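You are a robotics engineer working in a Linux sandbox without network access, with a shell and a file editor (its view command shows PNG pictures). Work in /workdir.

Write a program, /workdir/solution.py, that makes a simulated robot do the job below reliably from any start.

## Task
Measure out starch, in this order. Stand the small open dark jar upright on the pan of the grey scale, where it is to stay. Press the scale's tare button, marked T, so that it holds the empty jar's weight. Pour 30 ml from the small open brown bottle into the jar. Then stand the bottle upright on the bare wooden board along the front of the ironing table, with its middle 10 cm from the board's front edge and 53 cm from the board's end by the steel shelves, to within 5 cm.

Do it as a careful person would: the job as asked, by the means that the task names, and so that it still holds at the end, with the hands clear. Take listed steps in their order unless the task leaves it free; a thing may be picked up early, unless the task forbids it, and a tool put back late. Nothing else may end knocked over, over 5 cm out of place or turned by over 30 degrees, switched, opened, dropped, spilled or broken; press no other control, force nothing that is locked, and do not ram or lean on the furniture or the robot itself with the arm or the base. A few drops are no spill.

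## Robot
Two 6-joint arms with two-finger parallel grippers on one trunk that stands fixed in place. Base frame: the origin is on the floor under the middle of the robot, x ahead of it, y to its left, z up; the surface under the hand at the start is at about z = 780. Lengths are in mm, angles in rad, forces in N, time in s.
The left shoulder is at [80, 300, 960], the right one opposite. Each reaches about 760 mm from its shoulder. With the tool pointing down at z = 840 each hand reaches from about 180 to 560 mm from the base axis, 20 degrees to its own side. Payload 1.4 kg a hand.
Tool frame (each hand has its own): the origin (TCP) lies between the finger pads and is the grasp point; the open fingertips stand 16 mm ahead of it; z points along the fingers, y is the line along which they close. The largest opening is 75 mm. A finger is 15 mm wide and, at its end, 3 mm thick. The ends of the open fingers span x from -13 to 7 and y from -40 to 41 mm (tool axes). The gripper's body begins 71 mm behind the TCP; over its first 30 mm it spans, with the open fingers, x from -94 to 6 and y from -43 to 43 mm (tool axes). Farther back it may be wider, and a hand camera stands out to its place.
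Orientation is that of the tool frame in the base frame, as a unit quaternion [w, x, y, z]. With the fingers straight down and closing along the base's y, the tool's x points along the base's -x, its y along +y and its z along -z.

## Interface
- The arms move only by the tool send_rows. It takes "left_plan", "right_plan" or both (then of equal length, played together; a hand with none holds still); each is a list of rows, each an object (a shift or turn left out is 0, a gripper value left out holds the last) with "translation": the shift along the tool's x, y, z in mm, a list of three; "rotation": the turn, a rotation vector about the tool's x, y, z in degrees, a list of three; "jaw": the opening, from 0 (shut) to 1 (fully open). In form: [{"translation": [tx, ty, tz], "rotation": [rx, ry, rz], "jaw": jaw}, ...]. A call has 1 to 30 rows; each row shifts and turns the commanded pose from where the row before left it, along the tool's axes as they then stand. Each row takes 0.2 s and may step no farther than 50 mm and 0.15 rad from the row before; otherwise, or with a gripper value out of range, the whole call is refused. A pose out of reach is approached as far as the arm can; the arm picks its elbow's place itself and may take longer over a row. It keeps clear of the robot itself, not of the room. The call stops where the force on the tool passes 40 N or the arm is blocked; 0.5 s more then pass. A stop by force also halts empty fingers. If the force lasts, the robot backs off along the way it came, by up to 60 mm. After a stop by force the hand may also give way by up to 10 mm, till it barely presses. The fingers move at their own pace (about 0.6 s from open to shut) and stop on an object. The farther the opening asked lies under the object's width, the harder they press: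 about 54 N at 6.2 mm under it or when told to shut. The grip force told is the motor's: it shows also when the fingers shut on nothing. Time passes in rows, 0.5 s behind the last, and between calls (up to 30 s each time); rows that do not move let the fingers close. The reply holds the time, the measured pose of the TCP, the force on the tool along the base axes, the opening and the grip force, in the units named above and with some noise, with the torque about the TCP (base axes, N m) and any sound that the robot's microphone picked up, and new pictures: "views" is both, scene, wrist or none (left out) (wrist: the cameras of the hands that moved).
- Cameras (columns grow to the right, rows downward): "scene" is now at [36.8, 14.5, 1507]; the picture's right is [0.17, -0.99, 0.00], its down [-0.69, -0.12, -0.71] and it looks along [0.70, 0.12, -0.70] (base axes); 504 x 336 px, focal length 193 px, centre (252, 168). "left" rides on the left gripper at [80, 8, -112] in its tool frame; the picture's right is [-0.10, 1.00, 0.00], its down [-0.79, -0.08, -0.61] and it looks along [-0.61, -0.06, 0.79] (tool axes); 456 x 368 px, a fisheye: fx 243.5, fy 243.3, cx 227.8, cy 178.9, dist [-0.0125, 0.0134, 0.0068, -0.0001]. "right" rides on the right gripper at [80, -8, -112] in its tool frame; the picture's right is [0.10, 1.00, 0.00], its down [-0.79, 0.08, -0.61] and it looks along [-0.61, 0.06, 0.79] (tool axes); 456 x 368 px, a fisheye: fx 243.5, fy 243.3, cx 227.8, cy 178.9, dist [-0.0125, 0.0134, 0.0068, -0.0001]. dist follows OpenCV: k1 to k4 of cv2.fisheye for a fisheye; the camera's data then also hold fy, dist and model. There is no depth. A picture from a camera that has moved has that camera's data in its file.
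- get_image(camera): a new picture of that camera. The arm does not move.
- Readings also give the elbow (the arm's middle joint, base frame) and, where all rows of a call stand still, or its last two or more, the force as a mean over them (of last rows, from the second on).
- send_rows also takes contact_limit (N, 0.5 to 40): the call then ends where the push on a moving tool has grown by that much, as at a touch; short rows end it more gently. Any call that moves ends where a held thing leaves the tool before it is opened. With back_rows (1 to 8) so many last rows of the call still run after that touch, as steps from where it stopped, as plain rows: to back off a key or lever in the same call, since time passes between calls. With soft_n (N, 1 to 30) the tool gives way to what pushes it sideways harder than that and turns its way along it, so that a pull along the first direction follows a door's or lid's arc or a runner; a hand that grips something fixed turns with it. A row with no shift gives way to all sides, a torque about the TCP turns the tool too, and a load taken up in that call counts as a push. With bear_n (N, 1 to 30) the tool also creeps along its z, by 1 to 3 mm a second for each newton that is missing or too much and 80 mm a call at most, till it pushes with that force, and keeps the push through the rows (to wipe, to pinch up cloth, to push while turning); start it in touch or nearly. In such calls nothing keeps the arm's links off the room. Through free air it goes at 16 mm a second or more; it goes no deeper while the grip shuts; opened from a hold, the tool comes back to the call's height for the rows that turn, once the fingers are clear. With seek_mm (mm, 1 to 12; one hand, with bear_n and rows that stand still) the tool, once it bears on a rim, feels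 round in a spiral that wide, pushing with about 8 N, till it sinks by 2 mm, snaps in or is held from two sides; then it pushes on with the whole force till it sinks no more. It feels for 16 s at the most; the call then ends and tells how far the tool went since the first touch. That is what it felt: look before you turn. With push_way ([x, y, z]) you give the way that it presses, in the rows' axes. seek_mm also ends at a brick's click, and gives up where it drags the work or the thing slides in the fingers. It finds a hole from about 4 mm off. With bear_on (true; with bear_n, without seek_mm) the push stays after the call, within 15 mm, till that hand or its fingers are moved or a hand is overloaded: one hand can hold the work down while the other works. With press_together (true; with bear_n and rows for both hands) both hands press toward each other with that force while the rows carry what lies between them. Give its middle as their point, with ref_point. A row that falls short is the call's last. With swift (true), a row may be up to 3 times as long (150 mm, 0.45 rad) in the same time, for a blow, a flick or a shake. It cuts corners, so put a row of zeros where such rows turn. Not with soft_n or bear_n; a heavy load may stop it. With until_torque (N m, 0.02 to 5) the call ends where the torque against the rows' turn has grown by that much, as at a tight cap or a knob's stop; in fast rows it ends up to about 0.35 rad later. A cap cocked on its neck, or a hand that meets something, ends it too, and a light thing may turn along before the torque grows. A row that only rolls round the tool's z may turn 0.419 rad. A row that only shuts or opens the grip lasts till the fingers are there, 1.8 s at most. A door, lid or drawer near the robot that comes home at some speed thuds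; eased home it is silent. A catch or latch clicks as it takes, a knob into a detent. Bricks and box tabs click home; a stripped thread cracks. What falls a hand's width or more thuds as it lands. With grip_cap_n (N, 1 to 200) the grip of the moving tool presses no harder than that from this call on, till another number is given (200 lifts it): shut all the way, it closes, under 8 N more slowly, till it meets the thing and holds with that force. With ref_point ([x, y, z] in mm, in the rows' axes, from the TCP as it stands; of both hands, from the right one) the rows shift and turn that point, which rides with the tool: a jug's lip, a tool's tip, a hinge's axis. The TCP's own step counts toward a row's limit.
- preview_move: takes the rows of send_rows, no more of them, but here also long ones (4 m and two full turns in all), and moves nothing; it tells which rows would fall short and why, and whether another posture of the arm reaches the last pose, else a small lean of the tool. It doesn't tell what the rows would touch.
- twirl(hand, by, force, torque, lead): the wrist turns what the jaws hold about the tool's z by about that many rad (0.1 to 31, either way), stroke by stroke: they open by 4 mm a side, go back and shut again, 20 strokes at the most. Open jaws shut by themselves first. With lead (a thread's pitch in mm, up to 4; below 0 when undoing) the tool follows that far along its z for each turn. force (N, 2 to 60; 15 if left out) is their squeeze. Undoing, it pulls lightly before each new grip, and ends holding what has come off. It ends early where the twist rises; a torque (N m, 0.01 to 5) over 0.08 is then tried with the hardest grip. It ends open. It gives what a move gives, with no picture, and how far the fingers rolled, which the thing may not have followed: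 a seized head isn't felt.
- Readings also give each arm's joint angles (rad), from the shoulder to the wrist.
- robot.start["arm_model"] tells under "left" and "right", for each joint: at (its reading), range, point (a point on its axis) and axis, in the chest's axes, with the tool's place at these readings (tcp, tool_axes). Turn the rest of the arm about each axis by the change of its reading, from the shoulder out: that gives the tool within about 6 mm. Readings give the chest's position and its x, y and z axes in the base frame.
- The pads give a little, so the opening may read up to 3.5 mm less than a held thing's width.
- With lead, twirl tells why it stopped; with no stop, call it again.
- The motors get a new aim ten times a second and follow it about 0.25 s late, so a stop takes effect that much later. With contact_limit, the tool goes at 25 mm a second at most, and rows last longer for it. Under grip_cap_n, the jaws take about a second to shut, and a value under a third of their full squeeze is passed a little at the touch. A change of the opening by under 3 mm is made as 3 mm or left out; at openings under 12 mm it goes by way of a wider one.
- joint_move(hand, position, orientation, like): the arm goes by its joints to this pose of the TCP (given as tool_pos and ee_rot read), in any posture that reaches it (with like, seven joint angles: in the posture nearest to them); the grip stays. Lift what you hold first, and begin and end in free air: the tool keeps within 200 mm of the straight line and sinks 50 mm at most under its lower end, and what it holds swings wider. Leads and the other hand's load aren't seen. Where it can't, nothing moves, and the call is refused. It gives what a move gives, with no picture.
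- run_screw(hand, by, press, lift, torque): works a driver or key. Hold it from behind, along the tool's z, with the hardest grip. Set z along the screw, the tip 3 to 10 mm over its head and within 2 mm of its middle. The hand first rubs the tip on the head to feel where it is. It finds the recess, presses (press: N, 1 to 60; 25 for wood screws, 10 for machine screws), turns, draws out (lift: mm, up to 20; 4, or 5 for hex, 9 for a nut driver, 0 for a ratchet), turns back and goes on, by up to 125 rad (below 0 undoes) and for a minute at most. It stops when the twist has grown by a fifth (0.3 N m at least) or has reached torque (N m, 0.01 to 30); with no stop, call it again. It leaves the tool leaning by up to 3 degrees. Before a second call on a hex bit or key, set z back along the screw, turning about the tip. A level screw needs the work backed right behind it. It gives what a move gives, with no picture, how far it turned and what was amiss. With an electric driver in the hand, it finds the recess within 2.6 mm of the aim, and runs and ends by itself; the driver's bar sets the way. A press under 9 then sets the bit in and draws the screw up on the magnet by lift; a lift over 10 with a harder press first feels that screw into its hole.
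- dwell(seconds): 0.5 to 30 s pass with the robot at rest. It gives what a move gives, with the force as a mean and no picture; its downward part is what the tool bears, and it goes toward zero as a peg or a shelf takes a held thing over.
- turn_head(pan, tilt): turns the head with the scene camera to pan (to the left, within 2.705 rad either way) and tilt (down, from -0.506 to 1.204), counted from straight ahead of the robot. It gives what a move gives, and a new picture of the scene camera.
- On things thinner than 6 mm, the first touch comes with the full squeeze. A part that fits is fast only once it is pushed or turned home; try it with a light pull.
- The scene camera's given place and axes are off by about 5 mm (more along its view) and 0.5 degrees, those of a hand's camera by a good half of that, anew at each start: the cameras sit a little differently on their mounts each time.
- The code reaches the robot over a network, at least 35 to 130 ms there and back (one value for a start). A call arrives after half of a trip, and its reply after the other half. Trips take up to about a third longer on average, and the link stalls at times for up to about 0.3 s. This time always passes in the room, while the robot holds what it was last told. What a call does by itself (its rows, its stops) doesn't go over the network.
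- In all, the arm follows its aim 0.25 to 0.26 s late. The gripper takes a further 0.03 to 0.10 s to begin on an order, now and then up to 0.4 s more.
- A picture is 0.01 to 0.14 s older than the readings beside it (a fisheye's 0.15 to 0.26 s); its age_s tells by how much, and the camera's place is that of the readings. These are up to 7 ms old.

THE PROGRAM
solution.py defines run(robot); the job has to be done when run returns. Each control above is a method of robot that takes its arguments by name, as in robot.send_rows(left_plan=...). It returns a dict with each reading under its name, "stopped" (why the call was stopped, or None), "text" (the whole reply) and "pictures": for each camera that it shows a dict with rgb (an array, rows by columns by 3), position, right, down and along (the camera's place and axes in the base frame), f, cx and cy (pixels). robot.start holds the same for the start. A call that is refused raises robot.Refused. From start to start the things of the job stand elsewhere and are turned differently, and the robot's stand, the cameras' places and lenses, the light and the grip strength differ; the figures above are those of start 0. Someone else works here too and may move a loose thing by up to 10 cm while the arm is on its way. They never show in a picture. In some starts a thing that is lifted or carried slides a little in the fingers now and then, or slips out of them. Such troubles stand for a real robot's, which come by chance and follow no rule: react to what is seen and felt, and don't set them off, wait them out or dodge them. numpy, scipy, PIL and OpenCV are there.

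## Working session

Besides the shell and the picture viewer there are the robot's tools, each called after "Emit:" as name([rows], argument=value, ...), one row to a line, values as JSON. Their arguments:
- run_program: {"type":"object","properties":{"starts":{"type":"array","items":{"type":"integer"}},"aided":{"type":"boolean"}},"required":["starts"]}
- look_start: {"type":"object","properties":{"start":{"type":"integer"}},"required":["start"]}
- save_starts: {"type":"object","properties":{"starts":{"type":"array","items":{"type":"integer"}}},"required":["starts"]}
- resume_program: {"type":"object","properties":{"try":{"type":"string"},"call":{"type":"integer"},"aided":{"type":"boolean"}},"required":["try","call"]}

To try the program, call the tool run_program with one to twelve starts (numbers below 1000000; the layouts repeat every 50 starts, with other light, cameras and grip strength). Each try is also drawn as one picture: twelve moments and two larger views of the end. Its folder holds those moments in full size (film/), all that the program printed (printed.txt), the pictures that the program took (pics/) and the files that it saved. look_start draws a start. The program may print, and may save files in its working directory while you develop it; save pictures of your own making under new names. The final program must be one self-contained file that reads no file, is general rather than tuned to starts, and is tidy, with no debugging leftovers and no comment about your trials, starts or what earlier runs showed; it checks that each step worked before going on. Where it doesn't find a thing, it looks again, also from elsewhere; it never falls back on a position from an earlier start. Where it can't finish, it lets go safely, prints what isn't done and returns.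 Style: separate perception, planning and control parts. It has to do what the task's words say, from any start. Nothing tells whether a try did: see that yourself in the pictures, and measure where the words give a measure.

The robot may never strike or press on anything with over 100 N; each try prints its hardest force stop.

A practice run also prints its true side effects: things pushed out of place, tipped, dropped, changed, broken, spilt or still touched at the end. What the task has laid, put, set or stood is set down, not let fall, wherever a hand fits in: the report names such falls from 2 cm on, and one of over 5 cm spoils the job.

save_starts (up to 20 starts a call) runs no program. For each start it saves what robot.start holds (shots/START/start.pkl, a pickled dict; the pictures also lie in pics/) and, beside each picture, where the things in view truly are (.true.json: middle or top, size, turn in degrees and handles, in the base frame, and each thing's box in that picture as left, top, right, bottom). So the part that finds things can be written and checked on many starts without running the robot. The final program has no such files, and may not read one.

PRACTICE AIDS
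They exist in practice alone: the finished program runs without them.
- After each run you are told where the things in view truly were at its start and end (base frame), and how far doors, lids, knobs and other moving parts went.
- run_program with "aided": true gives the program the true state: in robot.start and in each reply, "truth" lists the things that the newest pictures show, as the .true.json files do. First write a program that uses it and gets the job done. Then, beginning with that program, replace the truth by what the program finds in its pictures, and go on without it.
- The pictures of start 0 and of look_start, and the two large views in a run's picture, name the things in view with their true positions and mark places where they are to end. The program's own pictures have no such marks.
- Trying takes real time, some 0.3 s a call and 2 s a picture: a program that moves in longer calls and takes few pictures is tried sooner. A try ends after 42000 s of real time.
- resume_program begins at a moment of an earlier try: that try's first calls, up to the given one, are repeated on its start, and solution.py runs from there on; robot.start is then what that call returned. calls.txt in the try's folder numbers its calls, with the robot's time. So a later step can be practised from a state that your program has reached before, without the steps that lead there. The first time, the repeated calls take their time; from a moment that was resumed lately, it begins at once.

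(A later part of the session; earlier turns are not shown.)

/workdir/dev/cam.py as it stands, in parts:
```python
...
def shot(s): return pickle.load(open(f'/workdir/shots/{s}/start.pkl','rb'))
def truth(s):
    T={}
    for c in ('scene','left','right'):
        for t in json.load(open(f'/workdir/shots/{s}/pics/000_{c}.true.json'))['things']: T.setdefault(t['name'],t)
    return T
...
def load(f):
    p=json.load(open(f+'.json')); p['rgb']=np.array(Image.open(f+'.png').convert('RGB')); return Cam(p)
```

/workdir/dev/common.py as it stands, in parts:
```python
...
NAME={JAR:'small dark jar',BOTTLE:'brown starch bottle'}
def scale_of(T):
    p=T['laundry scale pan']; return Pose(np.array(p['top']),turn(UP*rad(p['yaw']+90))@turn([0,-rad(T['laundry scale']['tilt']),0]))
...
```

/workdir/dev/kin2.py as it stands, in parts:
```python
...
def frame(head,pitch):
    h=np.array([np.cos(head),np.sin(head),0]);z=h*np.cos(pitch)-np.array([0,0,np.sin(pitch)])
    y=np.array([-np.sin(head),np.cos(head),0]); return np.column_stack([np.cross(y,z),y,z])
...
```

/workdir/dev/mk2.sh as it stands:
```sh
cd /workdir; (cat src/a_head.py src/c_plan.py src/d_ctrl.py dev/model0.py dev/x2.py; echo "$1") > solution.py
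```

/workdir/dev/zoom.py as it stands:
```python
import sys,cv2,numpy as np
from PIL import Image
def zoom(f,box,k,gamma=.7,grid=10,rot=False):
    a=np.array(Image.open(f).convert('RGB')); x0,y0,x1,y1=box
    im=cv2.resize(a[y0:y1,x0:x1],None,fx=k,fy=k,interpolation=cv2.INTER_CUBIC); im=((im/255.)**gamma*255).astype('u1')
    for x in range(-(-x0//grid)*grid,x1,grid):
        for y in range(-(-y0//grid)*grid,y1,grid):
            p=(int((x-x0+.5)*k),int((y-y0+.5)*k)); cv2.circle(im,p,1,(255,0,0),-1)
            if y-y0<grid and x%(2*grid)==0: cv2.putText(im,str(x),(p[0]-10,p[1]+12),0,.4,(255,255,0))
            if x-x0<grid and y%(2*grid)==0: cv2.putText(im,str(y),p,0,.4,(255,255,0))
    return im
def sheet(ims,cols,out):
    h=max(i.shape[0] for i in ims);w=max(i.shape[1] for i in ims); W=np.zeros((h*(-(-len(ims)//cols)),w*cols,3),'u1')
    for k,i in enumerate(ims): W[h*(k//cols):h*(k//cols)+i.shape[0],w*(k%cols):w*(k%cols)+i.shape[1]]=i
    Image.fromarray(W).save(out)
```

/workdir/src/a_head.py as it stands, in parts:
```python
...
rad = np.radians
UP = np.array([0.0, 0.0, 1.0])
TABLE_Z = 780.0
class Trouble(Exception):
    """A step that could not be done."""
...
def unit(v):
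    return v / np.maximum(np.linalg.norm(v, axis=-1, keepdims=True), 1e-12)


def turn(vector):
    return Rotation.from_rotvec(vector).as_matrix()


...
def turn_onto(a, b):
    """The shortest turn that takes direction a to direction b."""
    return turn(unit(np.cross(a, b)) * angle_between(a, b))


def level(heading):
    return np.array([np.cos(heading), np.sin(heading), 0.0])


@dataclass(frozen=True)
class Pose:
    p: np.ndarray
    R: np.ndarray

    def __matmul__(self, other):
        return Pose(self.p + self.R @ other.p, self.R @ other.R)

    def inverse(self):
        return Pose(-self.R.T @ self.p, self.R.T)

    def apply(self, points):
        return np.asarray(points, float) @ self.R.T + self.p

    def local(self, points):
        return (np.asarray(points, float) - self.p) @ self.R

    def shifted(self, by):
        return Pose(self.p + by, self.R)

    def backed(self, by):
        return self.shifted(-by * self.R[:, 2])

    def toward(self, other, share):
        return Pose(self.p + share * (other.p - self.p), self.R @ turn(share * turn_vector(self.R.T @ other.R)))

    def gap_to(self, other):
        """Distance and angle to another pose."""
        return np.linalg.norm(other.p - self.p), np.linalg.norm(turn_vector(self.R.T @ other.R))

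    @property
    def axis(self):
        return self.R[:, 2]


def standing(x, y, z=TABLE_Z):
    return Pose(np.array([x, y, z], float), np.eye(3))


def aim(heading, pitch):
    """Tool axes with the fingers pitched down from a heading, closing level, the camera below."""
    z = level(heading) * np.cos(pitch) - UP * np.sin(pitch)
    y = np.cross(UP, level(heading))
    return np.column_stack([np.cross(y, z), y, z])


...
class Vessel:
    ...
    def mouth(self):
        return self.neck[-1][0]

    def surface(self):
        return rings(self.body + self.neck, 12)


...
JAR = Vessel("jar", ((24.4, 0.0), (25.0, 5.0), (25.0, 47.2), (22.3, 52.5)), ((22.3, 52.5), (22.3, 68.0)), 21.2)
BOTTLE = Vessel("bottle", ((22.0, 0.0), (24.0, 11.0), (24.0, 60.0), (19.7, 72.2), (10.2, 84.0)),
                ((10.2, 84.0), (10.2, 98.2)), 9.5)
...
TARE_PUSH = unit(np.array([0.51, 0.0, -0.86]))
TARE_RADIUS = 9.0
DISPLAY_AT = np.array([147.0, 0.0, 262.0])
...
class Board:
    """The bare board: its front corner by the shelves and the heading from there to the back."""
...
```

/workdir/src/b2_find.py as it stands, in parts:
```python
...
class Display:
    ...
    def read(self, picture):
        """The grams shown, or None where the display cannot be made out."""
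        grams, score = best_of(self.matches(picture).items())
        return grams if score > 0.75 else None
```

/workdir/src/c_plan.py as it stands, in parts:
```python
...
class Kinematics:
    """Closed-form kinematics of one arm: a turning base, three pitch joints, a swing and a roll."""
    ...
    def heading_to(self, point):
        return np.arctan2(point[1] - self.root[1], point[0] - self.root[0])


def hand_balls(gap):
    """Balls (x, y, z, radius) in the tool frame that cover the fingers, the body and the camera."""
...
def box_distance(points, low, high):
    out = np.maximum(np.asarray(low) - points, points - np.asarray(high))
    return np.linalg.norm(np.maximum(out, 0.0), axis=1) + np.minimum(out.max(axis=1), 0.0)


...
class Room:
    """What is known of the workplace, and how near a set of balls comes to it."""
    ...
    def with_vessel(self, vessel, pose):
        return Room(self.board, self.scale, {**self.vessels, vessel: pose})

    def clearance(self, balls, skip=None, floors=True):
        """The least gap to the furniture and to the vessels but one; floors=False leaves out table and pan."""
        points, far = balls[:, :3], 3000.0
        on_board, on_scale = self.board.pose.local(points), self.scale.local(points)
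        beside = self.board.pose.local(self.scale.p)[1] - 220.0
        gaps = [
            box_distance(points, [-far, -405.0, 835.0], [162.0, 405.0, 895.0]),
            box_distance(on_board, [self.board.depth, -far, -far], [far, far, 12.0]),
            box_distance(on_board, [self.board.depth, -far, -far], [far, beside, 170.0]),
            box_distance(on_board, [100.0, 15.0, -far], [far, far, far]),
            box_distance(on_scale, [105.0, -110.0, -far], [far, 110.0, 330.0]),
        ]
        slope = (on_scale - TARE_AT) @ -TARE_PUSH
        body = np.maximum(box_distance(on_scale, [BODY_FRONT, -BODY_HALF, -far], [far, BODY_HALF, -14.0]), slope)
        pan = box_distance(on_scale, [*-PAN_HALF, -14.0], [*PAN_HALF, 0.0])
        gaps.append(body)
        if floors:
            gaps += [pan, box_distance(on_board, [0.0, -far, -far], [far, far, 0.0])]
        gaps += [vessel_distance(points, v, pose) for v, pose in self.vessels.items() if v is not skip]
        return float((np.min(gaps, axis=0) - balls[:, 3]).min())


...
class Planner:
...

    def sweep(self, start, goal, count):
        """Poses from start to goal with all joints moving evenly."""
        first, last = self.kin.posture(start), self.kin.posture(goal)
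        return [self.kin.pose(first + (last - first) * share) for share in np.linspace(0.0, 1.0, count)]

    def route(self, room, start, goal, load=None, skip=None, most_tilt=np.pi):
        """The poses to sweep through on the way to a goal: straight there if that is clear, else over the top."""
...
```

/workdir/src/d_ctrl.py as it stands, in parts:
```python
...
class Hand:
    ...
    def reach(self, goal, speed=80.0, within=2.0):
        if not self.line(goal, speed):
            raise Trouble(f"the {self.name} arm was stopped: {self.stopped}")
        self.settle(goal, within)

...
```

```bash
cd /workdir; sed -i 's/^TARE_RADIUS = 9.0/TARE_RADIUS = 9.2/' src/a_head.py; cp src/c_plan.py dev/c_plan_old.py; cp src/d_ctrl.py dev/d_ctrl_old.py; python3 - <<'E'
s=open('src/c_plan.py').read()
a=s.index('@dataclass(frozen=True)\nclass Grip'); b=s.index('    def sweep(')
s=s[:a]+'''@dataclass(frozen=True)
class Load:
    """A held vessel and its pose in the tool frame."""
    vessel: Vessel
    pose: Pose


def side_hold(vessel, pitch_degrees, height, flipped=False):
    """A vessel held by its sides. Flipped, the camera is above and the palm clear of the mouth."""
    R = aim(0.0, rad(pitch_degrees)) @ turn(UP * np.pi * flipped)
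    return Load(vessel, Pose(UP * height, R).inverse())


PLAIN_HOLDS = {vessel: [side_hold(vessel, pitch, height) for pitch in (60, 70, 50, 80, 42)]
               for vessel, height in ((JAR, 42.0), (BOTTLE, 48.0))}
PAN_HOLDS = [side_hold(JAR, pitch, 42.0) for pitch in (45, 52, 39)]
POURING_HOLD = side_hold(BOTTLE, 52, 43.0, flipped=True)


@dataclass(frozen=True)
class Grip:
    """A hold, the heading of the line along which the fingers close, and the margin that this leaves the arm."""
    load: Load
    heading: float
    margin: float = -np.inf

    def tool_pose(self, foot):
        tool = self.load.pose.inverse()
        spin = self.heading - np.arctan2(tool.R[1, 1], tool.R[0, 1])
        return Pose(foot.p, turn_onto(UP, foot.axis) @ turn(UP * spin)) @ tool


def safest(options):
    return max(options, key=lambda option: option.margin)


STANDOFF = 95.0
LIFT = 35.0
LEAST_ROOM = 5.0
LEAST_GAP = 7.0
FAIR_MARGIN = 6.0


def margin_of(slack, gap):
    """One figure for room in the joints and gap to the surroundings; below 0 a pose is not to be used."""
    return min(2.0 * (slack - LEAST_ROOM), gap - LEAST_GAP, 14.0) + 0.05 * min(slack, 40.0) + 0.02 * min(gap, 40.0)


class Planner:
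    """Poses and paths for one arm."""

    def __init__(self, kinematics):
        self.kin = kinematics
        self.open_hand, self.full_hand = hand_balls(75.0), hand_balls(49.0)

    def margins(self, room, pose, load=None, skip=None):
        """Room in the joints and gap to the surroundings at a pose."""
        slack, arm = self.kin.room(pose)
        if slack < 0.0:
            return slack, -np.inf
        hand = self.full_hand if load else self.open_hand
        gap = room.clearance(np.vstack([arm, np.column_stack([pose.apply(hand[:, :3]), hand[:, 3]])]), load.vessel if load else skip)
        return slack, min(gap, room.gap_round(load.vessel, pose @ load.pose)) if load else gap

    def rated(self, room, foot, grip):
        """A grip with the margin for reaching, closing and lifting it (or lowering, opening and leaving)."""
        at, margin = grip.tool_pose(foot), np.inf
        for pose in (at, at.backed(STANDOFF), at.backed(STANDOFF / 2), at.shifted(UP * LIFT)):
            if margin >= 0.0:
                margin = min(margin, margin_of(*self.margins(room, pose, skip=grip.load.vessel)))
        return replace(grip, margin=margin)

    def best_grip(self, room, foot, load):
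        return safest(self.rated(room, foot, Grip(load, heading)) for heading in rad(np.arange(0.0, 360.0, 7.5)))

'''+s[b:]
a=s.index('@dataclass(frozen=True)\nclass Pour')
s=s[:a]+'''# The lip is kept low over the jar's rim, as near as the bottle's shoulder allows at each tilt.
CARRY_TILT, AIM_TILT, MOST_TILT = rad(52.0), rad(72.0), rad(106.0)
LIP_HEIGHTS = (rad([52.0, 70.0, 80.0, 90.0]), [62.0, 19.0, 12.0, 10.0])
LIP_BEFORE = 8.0


@dataclass(frozen=True)
class Pour:
    """The tool's pose for each tilt of the held bottle, with the lip kept over the jar's mouth.

    side is where round the bottle's mouth the lip lies; heading is the way that the mouth points."""
    load: Load
    side: float
    heading: float
    mouth: np.ndarray
    margin: float = -np.inf

    def tool_pose(self, tilt):
        axis = self.load.pose.axis
        ahead = unit(UP - axis * axis[2])
        spout = ahead * np.cos(self.side) + np.cross(axis, ahead) * np.sin(self.side)
        axis_now = level(self.heading) * np.sin(tilt) + UP * np.cos(tilt)
        spout_now = level(self.heading) * np.cos(tilt) - UP * np.sin(tilt)
        R = (np.column_stack([spout_now, np.cross(axis_now, spout_now), axis_now])
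             @ np.column_stack([spout, np.cross(axis, spout), axis]).T)
        lip = self.load.pose.p + axis * BOTTLE.height + spout * BOTTLE.mouth
        return Pose(self.mouth + UP * np.interp(tilt, *LIP_HEIGHTS) - level(self.heading) * LIP_BEFORE - R @ lip, R)


def plan_pour(planner, room, load):
    """The way of pouring that keeps the hand farthest from the jar and the joints from their ends."""
    jar = room.vessels[JAR]

    def rated(pour):
        poses = [pour.tool_pose(tilt) for tilt in (CARRY_TILT, AIM_TILT, rad(86.0), rad(100.0))]
        return replace(pour, margin=min(margin_of(*planner.margins(room, pose, skip=BOTTLE)) for pose in poses))

    return safest(rated(Pour(load, -rad(side), planner.kin.heading_to(jar.p) - rad(offset), jar.apply(UP * JAR.height)))
                  for side in range(20, 71, 10) for offset in range(70, 131, 10))


def plan_pan_spot(planner, room):
    """A place near the pan's middle where the jar can be set down and poured into, and the holds that get it there."""
    options = []
    for share in np.linspace(0.0, 1.0, 6):
        spot = room.scale @ standing(-70.0 * share, -50.0 * share, 0.0)
        grips = [planner.best_grip(room, spot, hold) for hold in PAN_HOLDS]
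        margin = min(safest(grips).margin, plan_pour(planner, room.with_vessel(JAR, spot), POURING_HOLD).margin)
        options.append((min(margin, 2 * FAIR_MARGIN), spot, [g.load for g in grips if g.margin >= min(margin, FAIR_MARGIN)]))
    margin, spot, holds = max(options, key=lambda option: option[0])
    if margin < 0.0:
        raise Trouble("the scale stands out of reach")
    return spot, holds


@dataclass(frozen=True)
class Carry:
    """Which hand takes a vessel and how, and where it sets it down, if it does."""
    hand: str
    grip: Grip
    to: Pose
    margin: float


def free_spots(room, vessel, near):
    """Places on the bare board between the arms that have room for a vessel, the nearest to a point first."""
    spots = [standing(x, y) for x in range(330, 500, 20) for y in range(-10, 240, 30)]
    spots = [spot for spot in spots if 50.0 < room.board.pose.local(spot.p)[0] < Board.depth - 50.0
             and room.gap_round(vessel, spot.shifted(UP * 60.0)) > 35.0]
    return sorted(spots, key=lambda spot: np.linalg.norm(spot.p - near))


def plain_grips(planners, room, vessel):
    """Every (hand, grip) in which a vessel can be taken from where it stands."""
    grips = [(hand, planner.best_grip(room, room.vessels[vessel], hold))
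             for hand, planner in planners.items() for hold in PLAIN_HOLDS[vessel]]
    return [(hand, grip) for hand, grip in grips if grip.margin >= 0.0]


def plan_carry(planners, room, grips, to):
    """The first of some grips that sets a vessel down at a place with a fair margin, else the safest."""
    carries = [Carry(None, None, to, -np.inf)]
    for hand, grip in sorted(grips, key=lambda entry: -min(entry[1].margin, 2 * FAIR_MARGIN)):
        if carries[-1].margin < min(grip.margin, 2 * FAIR_MARGIN):
            carries.append(Carry(hand, grip, to, min(grip.margin, planners[hand].best_grip(room, to, grip.load).margin)))
    return safest(carries)


def plan_fetch(planners, room, hand, holds):
    """The next carry on a vessel's way into a hand: that hand's own grip, or first a move to where it can reach."""
    vessel = holds[0].vessel

    def grip_at(foot):
        return safest(planners[hand].best_grip(room, foot, hold) for hold in holds)

    direct = grip_at(room.vessels[vessel])
    best = Carry(hand, direct, None, direct.margin)
    if direct.margin < FAIR_MARGIN:
        grips = plain_grips(planners, room, vessel)
        for spot in free_spots(room, vessel, np.array([410.0, 90.0, TABLE_Z]))[:30]:
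            onward = grip_at(spot).margin
            if onward > max(best.margin, direct.margin + 3.0, 0.0):
                relay = plan_carry(planners, room, grips, spot)
                if min(relay.margin, onward) > max(best.margin, direct.margin + 3.0):
                    best = replace(relay, margin=min(relay.margin, onward))
            if best.margin >= 2 * FAIR_MARGIN:
                break
    return best


def plan_rest(planner, room, load, wish):
    """Where a held vessel can be set down: at the wished place if the arm gets there, else as near as may be."""
    close = [wish.shifted(level(heading) * distance) for distance in (10.0, 18.0) for heading in rad([0.0, 45.0, -45.0, 90.0])]
    best = (-np.inf, None)
    for spot in [wish, *close, *free_spots(room, load.vessel, wish.p)]:
        if room.gap_round(load.vessel, spot.shifted(UP * 60.0)) > 12.0:
            best = max(best, (planner.best_grip(room, spot, load).margin, spot), key=lambda entry: entry[0])
        if best[0] >= FAIR_MARGIN:
            break
    if best[0] < 0.0:
        raise Trouble(f"there is no place to set the {load.vessel.name} down")
    return best[1]


'''
s=s.replace('''    def clearance(self, balls, skip=None, floors=True):
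        """The least gap to the furniture and to the vessels but one; floors=False leaves out table and pan."""''','''    def gap_round(self, vessel, pose):
        skin = pose.apply(vessel.surface())
        return self.clearance(np.column_stack([skin, np.zeros(len(skin))]), vessel)

    def clearance(self, balls, skip=None):
        """The least gap to the furniture and to the vessels but one."""''')
s=s.replace('''        gaps.append(body)
        if floors:
            gaps += [pan, box_distance(on_board, [0.0, -far, -far], [far, far, 0.0])]
''','''        gaps += [body, pan, box_distance(on_board, [0.0, -far, -far], [far, far, 0.0])]
''')
open('src/c_plan.py','w').write(s)
E
cat > dev/t22.py <<'E'
from common import *
st=cam.shot(0); P={n:Planner(Kinematics(st['arm_model'][n],np.array(st['chest position']))) for n in('left','right')}
PARK={n:Pose(np.array([280,s*440,1030.]),aim(s*rad(35),rad(70))) for n,s in(('left',1),('right',-1))}
def go(n,room,a,b,load=None,tilt=np.pi):
    try: return len(P[n].route(room,a,b,load,None,tilt))
    except Trouble: return 'NOWAY'
def carry(room,c,to,out):
    V=c.grip.load.vessel; at=c.grip.tool_pose(room.vessels[V]); r=[go(c.hand,room,PARK[c.hand],at.backed(STANDOFF))]
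    out.append('%s:%s p%.0f m%.0f'%(V.name[0],c.hand[0],np.degrees(np.arcsin(-at.axis[2])),c.grip.margin))
    if to is not None:
        g=P[c.hand].best_grip(room,to,c.grip.load); b=g.tool_pose(to); r.append(go(c.hand,room,at.shifted(UP*LIFT),b.shifted(UP*LIFT),g.load,rad(55))); room=room.with_vessel(V,to)
        r.append(go(c.hand,room,b.backed(STANDOFF),PARK[c.hand])); out.append('->(%.0f,%.0f) m%.0f'%(*to.p[:2],g.margin))
    if 'NOWAY' in r: out.append(str(r))
    return room,at
def trial(room):
    out=[]; spot,holds=plan_pan_spot(P['right'],room); out.append('pan%.0f'%room.scale.local(spot.p)[0])
    for k in range(3):
        c=plan_fetch(P,room,'right',holds)
        if c.margin<0: return out+['FAIL jar']
        room,_=carry(room,c,c.to or spot,out)
        if c.to is None: break
    for k in range(3):
        c=plan_fetch(P,room,'right',[POURING_HOLD])
        if c.margin<0: return out+['FAIL bottle']
        room,at=carry(room,c,c.to,out)
        if c.to is None: break
    pour=plan_pour(P['right'],room,POURING_HOLD); out.append('pour %.0f %.0f m%.0f %s'%(np.degrees(pour.side),np.degrees(pour.heading),pour.margin,go('right',room,at.shifted(UP*LIFT),pour.tool_pose(CARRY_TILT),POURING_HOLD,rad(55))))
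    goal=standing(*room.board.spot(100,530)); r=plan_rest(P['right'],room,POURING_HOLD,goal); d=np.linalg.norm(r.p-goal.p)
    out.append('rest %.0f %s'%(d,go('right',room,pour.tool_pose(CARRY_TILT),P['right'].best_grip(room,r,POURING_HOLD).tool_pose(r).shifted(UP*LIFT),POURING_HOLD,rad(55)))); room=room.with_vessel(BOTTLE,r)
    if d>20:
        c=plan_carry(P,room,plain_grips(P,room,BOTTLE),goal)
        if c.margin<0: return out+['FAIL goal']
        carry(room,c,goal,out)
    return out
def room_of(T):
    b=T['bare front board']['top']; return Room(Board(np.array([b[0]-140,b[1]+630.]),0.),scale_of(T),{V:standing(*T[NAME[V]]['centre'][:2]) for V in(JAR,BOTTLE)})
if __name__=='__main__':
  for s in range(int(sys.argv[1]),30,2):
    t=time.time(); print(s,' '.join(trial(room_of(cam.truth(s)))),'%.0fs'%(time.time()-t),flush=True)
E
cd dev; export OMP_NUM_THREADS=1; (python3 t22.py 1 > j.txt 2>&1 &); python3 t22.py 0; sleep 8; cat j.txt
```

```text
0 pan-14 j:r p39 m17 ->(626,-215) m17 b:l p60 m17 ->(410,80) m17 b:r p52 m16 pour -40 -91 m15 2 rest 0 2 2s
2 pan-28 j:r p45 m17 ->(611,-173) m17 b:l p60 m17 ->(410,80) m17 b:r p52 m16 pour -40 -87 m15 2 rest 0 2 2s
4 pan-70 j:r p39 m17 ->(652,-249) m17 b:l p60 m17 ->(410,80) m17 b:r p52 m16 pour -50 -105 m12 2 rest 0 2 1s
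6 pan-28 j:r p39 m15 ->(611,-173) m17 b:l p60 m17 ->(410,80) m17 b:r p52 m16 pour -40 -87 m15 2 rest 0 2 2s
8 pan-42 j:r p39 m17 ->(597,-132) m17 b:l p60 m17 ->(410,110) m17 b:r p52 m15 pour -40 -83 m15 2 rest 0 2 2s
10 pan0 j:r p45 m17 ->(591,-156) m17 b:l p60 m17 ->(410,80) m17 b:r p52 m16 pour -40 -95 m16 2 rest 10 NOWAY 2s
12 pan0 j:r p39 m17 ->(591,-156) m17 b:l p60 m17 ->(410,80) m17 b:r p52 m16 pour -40 -95 m16 2 rest 10 NOWAY 2s
14 pan0 j:r p39 m17 ->(571,-150) m17 b:l p60 m16 ->(410,80) m17 b:r p52 m16 pour -40 -94 m16 2 rest 51 NOWAY b:l p60 m17 ->(320,120) m17 2s
16 pan-42 j:l p60 m14 ->(410,110) m17 j:r p52 m17 ->(597,-132) m17 b:l p60 m17 ->(410,110) m17 b:r p52 m15 pour -40 -83 m15 2 rest 0 2 2s
18 pan-70 j:r p39 m16 ->(633,-240) m17 b:l p60 m17 ->(410,80) m17 b:r p52 m16 pour -40 -94 m15 2 rest 0 2 1s
20 pan-56 j:r p39 m17 ->(632,-241) m17 b:l p60 m17 ->(410,80) m17 b:r p52 m16 pour -40 -94 m15 2 rest 0 2 2s
22 pan-56 j:r p39 m17 ->(617,-190) m17 b:l p60 m17 ->(410,80) m17 b:r p52 m16 pour -40 -89 m15 2 rest 0 NOWAY 2s
24 pan-56 j:r p39 m17 ->(632,-241) m17 b:l p60 m17 ->(410,80) m17 b:r p52 m16 pour -40 -94 m15 2 rest 0 2 2s
26 pan0 j:r p39 m17 ->(571,-90) m17 b:l p60 m17 ->(390,140) m17 b:r p52 m14 pour -40 -88 m16 2 rest 50 2 b:l p60 m17 ->(320,170) m17 2s
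28 pan0 j:r p39 m17 ->(624,-199) m17 b:l p60 m17 ->(410,80) m17 b:r p52 m16 pour -40 -90 m15 2 rest 0 NOWAY 2s
1 pan-28 j:r p45 m16 ->(611,-173) m17 b:r p52 m15 pour -40 -87 m15 NOWAY rest 0 2 1s
3 pan-14 j:r p39 m17 ->(626,-215) m17 b:l p60 m17 ->(410,80) m17 b:r p52 m16 pour -40 -91 m15 2 rest 0 2 2s
5 pan-56 j:r p39 m17 ->(616,-189) m17 b:l p60 m17 ->(410,80) m17 b:r p52 m16 pour -40 -89 m15 2 rest 0 2 2s
7 pan-14 j:r p52 m17 ->(612,-144) m16 b:r p52 m15 pour -40 -84 m15 NOWAY rest 0 2 1s
9 pan-70 j:r p39 m14 ->(652,-198) m17 b:l p60 m17 ->(410,80) m17 b:r p52 m16 pour -50 -100 m12 2 rest 0 2 1s
11 pan-70 j:r p39 m17 ->(651,-200) m17 b:l p60 m17 ->(410,80) m17 b:r p52 m16 pour -50 -100 m12 2 rest 0 2 1s
13 pan-70 j:r p39 m11 ->(617,-200) m17 b:l p60 m17 ->(410,80) m17 b:r p52 m16 pour -40 -90 m15 2 rest 0 2 1s
15 pan-14 j:r p39 m17 ->(626,-215) m17 b:l p60 m17 ->(410,80) m17 b:r p52 m16 pour -40 -91 m15 2 rest 0 2 2s
17 pan0 j:r p39 m17 ->(593,-159) m17 b:l p60 m17 ->(410,80) m17 b:r p52 m16 pour -40 -95 m16 2 rest 0 2 2s
19 pan-70 j:l p60 m14 ->(410,80) m17 j:r p39 m17 ->(617,-200) m17 b:l p60 m17 ->(410,80) m17 b:r p52 m16 pour -40 -90 m15 2 rest 0 2 2s
21 pan-14 j:r p52 m7 ->(619,-201) m17 b:r p52 m11 pour -40 -90 m15 NOWAY rest 0 2 1s
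23 pan-56 j:l p60 m17 ->(410,80) m17 j:r p39 m17 ->(615,-189) m17 b:l p60 m17 ->(410,80) m17 b:r p52 m16 pour -40 -89 m15 2 rest 0 NOWAY 2s
25 pan0 j:l p42 m11 ->(410,80) m17 j:r p45 m16 ->(591,-156) m17 b:l p60 m16 ->(410,80) m17 b:r p52 m16 pour -40 -95 m16 2 rest 10 NOWAY 5s
27 pan-70 j:r p39 m17 ->(617,-200) m17 b:l p60 m17 ->(410,80) m17 b:r p52 m16 pour -40 -90 m15 2 rest 0 2 1s
29 pan-28 j:r p39 m17 ->(613,-169) m17 b:l p60 m17 ->(410,80) m17 b:r p52 m16 pour -40 -87 m15 2 rest 0 2 2s
```

```bash
cd /workdir && ls -la src dev && cat src/a_head.py src/b1_view.py
```

```text
dev:
total 216
drwxr-xr-x 2 agent agent  4096 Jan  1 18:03 .
drwxr-xr-x 9 agent agent  4096 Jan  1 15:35 ..
-rw-r--r-- 1 agent agent  4644 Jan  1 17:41 a_head_old.py
-rw-r--r-- 1 agent agent  2029 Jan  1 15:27 base0.py
-rw-r--r-- 1 agent agent 13442 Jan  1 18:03 c_plan_old.py
-rw-r--r-- 1 agent agent  1659 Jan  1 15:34 cam.py
-rw-r--r-- 1 agent agent  2204 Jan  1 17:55 common.py
-rw-r--r-- 1 agent agent  3787 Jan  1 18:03 d_ctrl_old.py
-rw-r--r-- 1 agent agent  1081 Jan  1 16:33 disp.py
-rw-r--r-- 1 agent agent 22857 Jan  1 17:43 fits.pkl
-rw-r--r-- 1 agent agent  1648 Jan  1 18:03 j.txt
-rw-r--r-- 1 agent agent  1674 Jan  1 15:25 kin.py
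-rw-r--r-- 1 agent agent  2499 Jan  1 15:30 kin2.py
-rw-r--r-- 1 agent agent   486 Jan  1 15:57 lm.py
-rw-r--r-- 1 agent agent   110 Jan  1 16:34 mk2.sh
-rw-r--r-- 1 agent agent  1464 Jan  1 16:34 model0.py
-rw-r--r-- 1 agent agent   746 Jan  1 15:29 mont.py
-rw-r--r-- 1 agent agent   640 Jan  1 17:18 pv.py
-rw-r--r-- 1 agent agent  1002 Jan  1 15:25 t1.py
-rw-r--r-- 1 agent agent  1817 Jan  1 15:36 t10.py
-rw-r--r-- 1 agent agent   566 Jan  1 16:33 t11.py
-rw-r--r-- 1 agent agent   743 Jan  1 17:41 t12.py
-rw-r--r-- 1 agent agent  1435 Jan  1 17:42 t13.py
-rw-r--r-- 1 agent agent  1696 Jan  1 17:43 t14.py
-rw-r--r-- 1 agent agent   462 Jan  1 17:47 t15.py
-rw-r--r-- 1 agent agent   603 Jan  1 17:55 t16.py
-rw-r--r-- 1 agent agent   966 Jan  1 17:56 t17.py
-rw-r--r-- 1 agent agent   967 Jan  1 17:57 t18.py
-rw-r--r-- 1 agent agent  1048 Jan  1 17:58 t19.py
-rw-r--r-- 1 agent agent  1058 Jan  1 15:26 t2.py
-rw-r--r-- 1 agent agent   716 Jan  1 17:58 t20.py
-rw-r--r-- 1 agent agent   504 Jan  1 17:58 t21.py
-rw-r--r-- 1 agent agent  2592 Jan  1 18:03 t22.py
-rw-r--r-- 1 agent agent  1069 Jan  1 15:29 t3.py
-rw-r--r-- 1 agent agent  2425 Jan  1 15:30 t4.py
-rw-r--r-- 1 agent agent  2468 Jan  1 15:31 t5.py
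-rw-r--r-- 1 agent agent  1198 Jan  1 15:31 t6.py
-rw-r--r-- 1 agent agent  1581 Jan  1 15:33 t7.py
-rw-r--r-- 1 agent agent   683 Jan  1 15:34 t8.py
-rw-r--r-- 1 agent agent  2174 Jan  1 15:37 t9.py
-rw-r--r-- 1 agent agent  5367 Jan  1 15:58 x1.py
-rw-r--r-- 1 agent agent  3008 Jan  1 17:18 x2.py
-rw-r--r-- 1 agent agent   492 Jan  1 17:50 x3.py
-rw-r--r-- 1 agent agent   939 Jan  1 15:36 zoom.py

src:
total 64
drwxr-xr-x 2 agent agent  4096 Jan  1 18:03 .
drwxr-xr-x 9 agent agent  4096 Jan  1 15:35 ..
-rw-r--r-- 1 agent agent  5018 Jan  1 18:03 a_head.py
-rw-r--r-- 1 agent agent  9591 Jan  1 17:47 b1_view.py
-rw-r--r-- 1 agent agent  8237 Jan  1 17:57 b2_find.py
-rw-r--r-- 1 agent agent 17586 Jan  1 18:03 c_plan.py
-rw-r--r-- 1 agent agent  3787 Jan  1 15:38 d_ctrl.py
"""Measure out starch: jar on the scale, tare, pour 30 ml, bottle to its place on the board.

Lengths are in mm, angles in rad unless a name says otherwise.  The file has four parts:
shared geometry, perception, planning and control; the job itself is at the end.
"""
from dataclasses import dataclass, replace

import cv2
import numpy as np
from scipy import ndimage
from scipy.optimize import least_squares
from scipy.spatial.transform import Rotation

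rad = np.radians
UP = np.array([0.0, 0.0, 1.0])
TABLE_Z = 780.0


class Trouble(Exception):
    """A step that could not be done."""


# ======================================================================================
# Geometry shared by all parts
# ======================================================================================

def unit(v):
    return v / np.maximum(np.linalg.norm(v, axis=-1, keepdims=True), 1e-12)


def turn(vector):
    return Rotation.from_rotvec(vector).as_matrix()


def turn_vector(matrix):
    return Rotation.from_matrix(matrix).as_rotvec()


def angle_between(a, b):
    return float(np.arccos(np.clip(unit(a) @ unit(b), -1.0, 1.0)))


def turn_onto(a, b):
    """The shortest turn that takes direction a to direction b."""
    return turn(unit(np.cross(a, b)) * angle_between(a, b))


def level(heading):
    return np.array([np.cos(heading), np.sin(heading), 0.0])


@dataclass(frozen=True)
class Pose:
    p: np.ndarray
    R: np.ndarray

    def __matmul__(self, other):
        return Pose(self.p + self.R @ other.p, self.R @ other.R)

    def inverse(self):
        return Pose(-self.R.T @ self.p, self.R.T)

    def apply(self, points):
        return np.asarray(points, float) @ self.R.T + self.p

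    def local(self, points):
        return (np.asarray(points, float) - self.p) @ self.R

    def shifted(self, by):
        return Pose(self.p + by, self.R)

    def backed(self, by):
        return self.shifted(-by * self.R[:, 2])

    def toward(self, other, share):
        return Pose(self.p + share * (other.p - self.p), self.R @ turn(share * turn_vector(self.R.T @ other.R)))

    def gap_to(self, other):
        """Distance and angle to another pose."""
        return np.linalg.norm(other.p - self.p), np.linalg.norm(turn_vector(self.R.T @ other.R))

    @property
    def axis(self):
        return self.R[:, 2]


def standing(x, y, z=TABLE_Z):
    return Pose(np.array([x, y, z], float), np.eye(3))


def aim(heading, pitch):
    """Tool axes with the fingers pitched down from a heading, closing level, the camera below."""
    z = level(heading) * np.cos(pitch) - UP * np.sin(pitch)
    y = np.cross(UP, level(heading))
    return np.column_stack([np.cross(y, z), y, z])


@dataclass(frozen=True)
class Vessel:
    """An open solid of revolution; its pose has the origin in the middle of its foot.

    Body and neck are convex, each given as (radius, height) from below; bore is the neck's inner radius."""
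    name: str
    body: tuple
    neck: tuple
    bore: float

    @property
    def height(self):
        return self.neck[-1][1]

    @property
    def radius(self):
        return max(r for r, _ in self.body)

    @property
    def mouth(self):
        return self.neck[-1][0]

    def surface(self):
        return rings(self.body + self.neck, 12)


def rings(profile, count):
    """Points on level circles round the z axis, for each (radius, height)."""
    angles = np.arange(count) * 2 * np.pi / count
    around = np.column_stack([np.cos(angles), np.sin(angles), np.zeros(count)])
    return np.concatenate([around * r + UP * z for r, z in profile])


JAR = Vessel("jar", ((24.4, 0.0), (25.0, 5.0), (25.0, 47.2), (22.3, 52.5)), ((22.3, 52.5), (22.3, 68.0)), 21.2)
BOTTLE = Vessel("bottle", ((22.0, 0.0), (24.0, 11.0), (24.0, 60.0), (19.7, 72.2), (10.2, 84.0)),
                ((10.2, 84.0), (10.2, 98.2)), 9.5)

# The scale's frame: origin in the middle of the pan's top, x to the back, z square to the pan.
PAN_HALF = np.array([112.0, 157.0])
BODY_FRONT, BODY_HALF = -200.0, 148.0
PAN_HEIGHT = 114.0
TARE_AT = np.array([-164.0, -60.0, -39.0])
TARE_PUSH = unit(np.array([0.51, 0.0, -0.86]))
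TARE_RADIUS = 9.2
DISPLAY_AT = np.array([147.0, 0.0, 262.0])
DISPLAY_UP = unit(np.array([0.11, 0.0, 1.0]))


@dataclass(frozen=True)
class Board:
    """The bare board: its front corner by the shelves and the heading from there to the back."""
    corner: np.ndarray
    heading: float
    depth = 285.0
    length = 1260.0

    @property
    def pose(self):
        return Pose(np.array([*self.corner, TABLE_Z]), turn(UP * self.heading))

    def spot(self, from_front, from_end):
        return self.pose.apply([from_front, -from_end, 0.0])


def finger_outline(gap, side):
    """Corners of one finger in the tool frame: a wedge from the palm to the tip."""
    inner = side * gap / 2
    return np.array([[x, inner + side * y, z] for x, y, z in (
        (7, 0, 16), (-13, 0, 16), (7, 3, 16), (-13, 3, 16),
        (6, 0, -70), (6, 25, -70), (-95, 0, -70), (-95, 25, -70))], float)


# ======================================================================================
# Perception
# ======================================================================================

class View:
    """One picture with its camera: projection, rays, and the colour gradient for finding edges."""

    def __init__(self, picture):
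        axes = np.column_stack([picture["right"], picture["down"], picture["along"]])
        self.pose = Pose(np.array(picture["position"], float), Rotation.from_matrix(axes).as_matrix())
        self.focal = np.array([picture["f"], picture.get("fy", picture["f"])])
        self.centre = np.array([picture["cx"], picture["cy"]])
        self.fisheye = picture.get("dist")
        self.rgb = np.asarray(picture["rgb"], np.float32)
        self.tone = np.log(self.rgb + 20.0)
        self.clear = np.pad(np.ones(np.subtract(self.rgb.shape[:2], 4), np.uint8), 2)
        self._slopes = {}

    def _warp(self, angle):
        return 1.0 + sum(k * angle ** (2 * i + 2) for i, k in enumerate(self.fisheye))

    def project(self, points):
        local = self.pose.local(points)
        if self.fisheye is None:
            return local[..., :2] / np.maximum(local[..., 2:], 1.0) * self.focal + self.centre
        radius = np.maximum(np.hypot(local[..., :1], local[..., 1:2]), 1e-9)
        angle = np.minimum(np.arctan2(radius, local[..., 2:]), 1.5)
        return local[..., :2] / radius * angle * self._warp(angle) * self.focal + self.centre

    def rays(self, pixels):
        flat = (np.asarray(pixels, float) - self.centre) / self.focal
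        radius = np.maximum(np.linalg.norm(flat, axis=-1, keepdims=True), 1e-9)
        angle = np.arctan(radius)
        if self.fisheye is not None:
            for _ in range(8):
                angle = radius / self._warp(angle)
        return np.concatenate([flat / radius * np.sin(angle), np.cos(angle)], axis=-1) @ self.pose.R.T

    def on_plane(self, pixels, point, normal=UP):
        rays = self.rays(pixels)
        return self.pose.p + rays * (((point - self.pose.p) @ normal) / (rays @ normal))[..., None]

    def hide(self, points, margin=9):
        """Leave out the part of the picture that a convex body covers."""
        corners = np.asarray(points, float)
        spans = corners[:, None, None] + np.linspace(0.0, 1.0, 6)[:, None] * (corners - corners[:, None])[:, :, None]
        hull = cv2.convexHull(np.round(self.project(spans.reshape(-1, 3))).astype(np.int32))
        cv2.fillPoly(self.clear, [hull], 0)
        cv2.polylines(self.clear, [hull], True, 0, margin)

    def shows(self, pixels):
        return sample(self.clear, pixels, cv2.INTER_NEAREST) > 0

    def slope(self, pixels, direction, blur):
        """How the tone of each colour rises along a direction, per pixel of blur."""
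        if blur not in self._slopes:
            soft = cv2.GaussianBlur(self.tone, (0, 0), blur)
            self._slopes[blur] = [blur * cv2.Sobel(soft, cv2.CV_32F, *order, scale=0.125) for order in ((1, 0), (0, 1))]
        right, down = (sample(image, pixels) for image in self._slopes[blur])
        return right * direction[..., :1] + down * direction[..., 1:]

    def edge(self, pixels, normals, blur):
        """Strength of an edge square to the normals; changes along the edge count against it."""
        across = np.linalg.norm(self.slope(pixels, normals, blur), axis=-1)
        along = np.linalg.norm(self.slope(pixels, normals[..., ::-1] * [1, -1], blur), axis=-1)
        return np.maximum(across - along, 0.0)

    def trace(self, pose, edges):
        """Pixels and normals of model edges at a pose."""
        pixels = self.project(pose.apply(edges[:, 0]))
        ahead = self.project(pose.apply(edges[:, 0] + 0.5 * edges[:, 1]))
        return pixels, unit(ahead - pixels)[:, ::-1] * [1, -1]


def sample(image, pixels, method=cv2.INTER_LINEAR):
    flat = np.asarray(pixels, np.float32).reshape(-1, 2)
    grid = np.pad(flat, ((0, -len(flat) % 1024), (0, 0))).reshape(-1, 1024, 2)
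    values = cv2.remap(image, grid, None, method).reshape(grid.size // 2, *image.shape[2:])
    return values[:len(flat)].reshape(*np.shape(pixels)[:-1], *image.shape[2:])


def edges_along(corners, eye, spacing):
    """Model edges along a polyline, evenly spaced as an eye sees them: an array of (point, direction) pairs."""
    corners = np.asarray(corners, float)
    steps = np.diff(corners, axis=0)
    lengths = np.linalg.norm(np.cross(steps, unit(corners[1:] - eye)), axis=1) + 1e-6
    along = np.concatenate([[0.0], np.cumsum(lengths)])
    places = np.arange(spacing / 2, along[-1], spacing)
    index = np.searchsorted(along, places) - 1
    points = corners[index] + steps[index] * ((places - along[index]) / lengths[index])[:, None]
    return np.stack([points, unit(steps)[index]], axis=1)


def circle_edges(radius, height, eye, spacing):
    points = rings([(radius, height)], 72)
    return edges_along([*points, points[0]], eye, spacing)


def vessel_edges(vessel, eye, spacing, mouth=True):
    """The outline of a vessel as seen from a point in its own frame, and the edges of its mouth."""
    look = unit(UP * vessel.height / 2 - eye)
    right = unit(np.cross(look, UP + [1e-3, 2e-3, 0.0]))

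    def flat(points):
        offsets = points - eye
        return (1000.0 * offsets @ np.column_stack([right, np.cross(look, right)]) / (offsets @ look)[:, None]).astype(np.float32)

    def depth_in(hull, edges):
        return np.array([cv2.pointPolygonTest(flat(hull), point.tolist(), True) for point in flat(edges[:, 0])])

    def hull_of(points):
        return points[cv2.convexHull(flat(points), returnPoints=False)[:, 0]]

    body, neck = (hull_of(rings(part, 60)) for part in (vessel.body, vessel.neck))
    found = []
    for own, other in ((body, neck), (neck, body)):
        edges = edges_along([*own, own[0]], eye, spacing)
        found.append(edges[depth_in(other, edges) < -1.0])
    if mouth and eye[2] > vessel.height + 20.0:
        rim, throat = (circle_edges(vessel.bore, z, eye, spacing) for _, z in vessel.neck[::-1])
        outside = unit(np.column_stack([rim[:, 0, :2], np.zeros(len(rim))]))
        found.append(rim[(outside @ unit(eye - UP * vessel.height) > 0.0) | (depth_in(body, rim) > 10.0)])
        if vessel.bore < vessel.radius / 2:
            found.append(throat[depth_in(hull_of(rim[:, 0]), throat) > 5.0])
    return np.concatenate(found)


FAINT_EDGE = 0.06


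def agreement(view, pixels, normals, blur=0.9):
    """How well edges of the picture follow a traced model, 0 to 1; hidden parts count as faint."""
    strength = view.edge(pixels, normals, blur)
    return np.where(view.shows(pixels), strength / (strength + FAINT_EDGE), 0.2).mean(axis=-1)


def fit_edges(view, model, pose, spread, reaches):
    """Move a pose till the model's edges lie on those of the picture.

    model gives the edges for an eye in its frame; spread is how far the pose may be expected to shift along and
    turn about its own axes. Returns the pose and its agreement."""
    spread = np.asarray(spread, float)
    free = np.flatnonzero(spread)

    def moved(amounts):
        change = np.zeros(6)
        change[free] = amounts * spread[free]
        return pose @ Pose(change[:3], turn(change[3:]))

    amounts = np.zeros(len(free))
    for reach in reaches:
        edges = model(moved(amounts).local(view.pose.p))
        pixels, normals = view.trace(moved(amounts), edges)
        offsets = np.arange(-reach, reach + 0.1, 0.25)
        probes = pixels[:, None] + offsets[:, None] * normals[:, None]
        strength = view.edge(probes, normals[:, None], 0.9) * view.shows(probes)
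        peaks = (strength[:, 1:-1] >= strength[:, :-2]) & (strength[:, 1:-1] > strength[:, 2:])
        merit = peaks * strength[:, 1:-1] / (strength[:, 1:-1] + FAINT_EDGE) * np.exp(-(offsets[1:-1] / reach) ** 2)
        weights = merit.max(axis=1) * view.shows(pixels)
        targets = pixels + normals * offsets[1 + merit.argmax(axis=1)][:, None]
        trust = max(0.2 * reach, 0.5)

        def misfit(values):
            off = np.sum((view.project(moved(values).apply(edges[:, 0])) - targets) * normals, axis=1)
            return np.concatenate([weights * np.sign(off) * np.sqrt(np.log1p((off / trust) ** 2)), values])

        amounts = least_squares(misfit, amounts, method="lm", max_nfev=40).x
    best = moved(amounts)
    return best, float(agreement(view, *view.trace(best, model(best.local(view.pose.p)))))


def grid(*spans):
    """All points of a box, with a (reach, step) for each axis."""
    ticks = [np.arange(-(reach // step), reach // step + 1) * step for reach, step in spans]
    return np.stack(np.meshgrid(*ticks, indexing="ij"), axis=-1).reshape(-1, len(spans))


def search(view, model, poses, shifts, blur, count, apart):
    """The few poses where a model agrees best with the picture, of all given poses with all small shifts."""
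    scores = []
    for pose in poses:
        edges = model(pose.local(view.pose.p))
        pixels = view.project(pose.apply(edges[:, 0]) + shifts[:, None])
        scores.append(agreement(view, pixels, view.trace(pose, edges)[1], blur))
    scores, places = np.concatenate(scores), np.concatenate([pose.p + shifts for pose in poses])
    found = []
    while len(found) < count and scores.max() > 0.0:
        best = scores.argmax()
        found.append(Pose(places[best], poses[best // len(shifts)].R))
        scores[np.linalg.norm(places - places[best], axis=1) < apart] = 0.0
    return found


def best_of(fits):
    return max(fits, key=lambda fit: fit[1], default=(None, 0.0))
```

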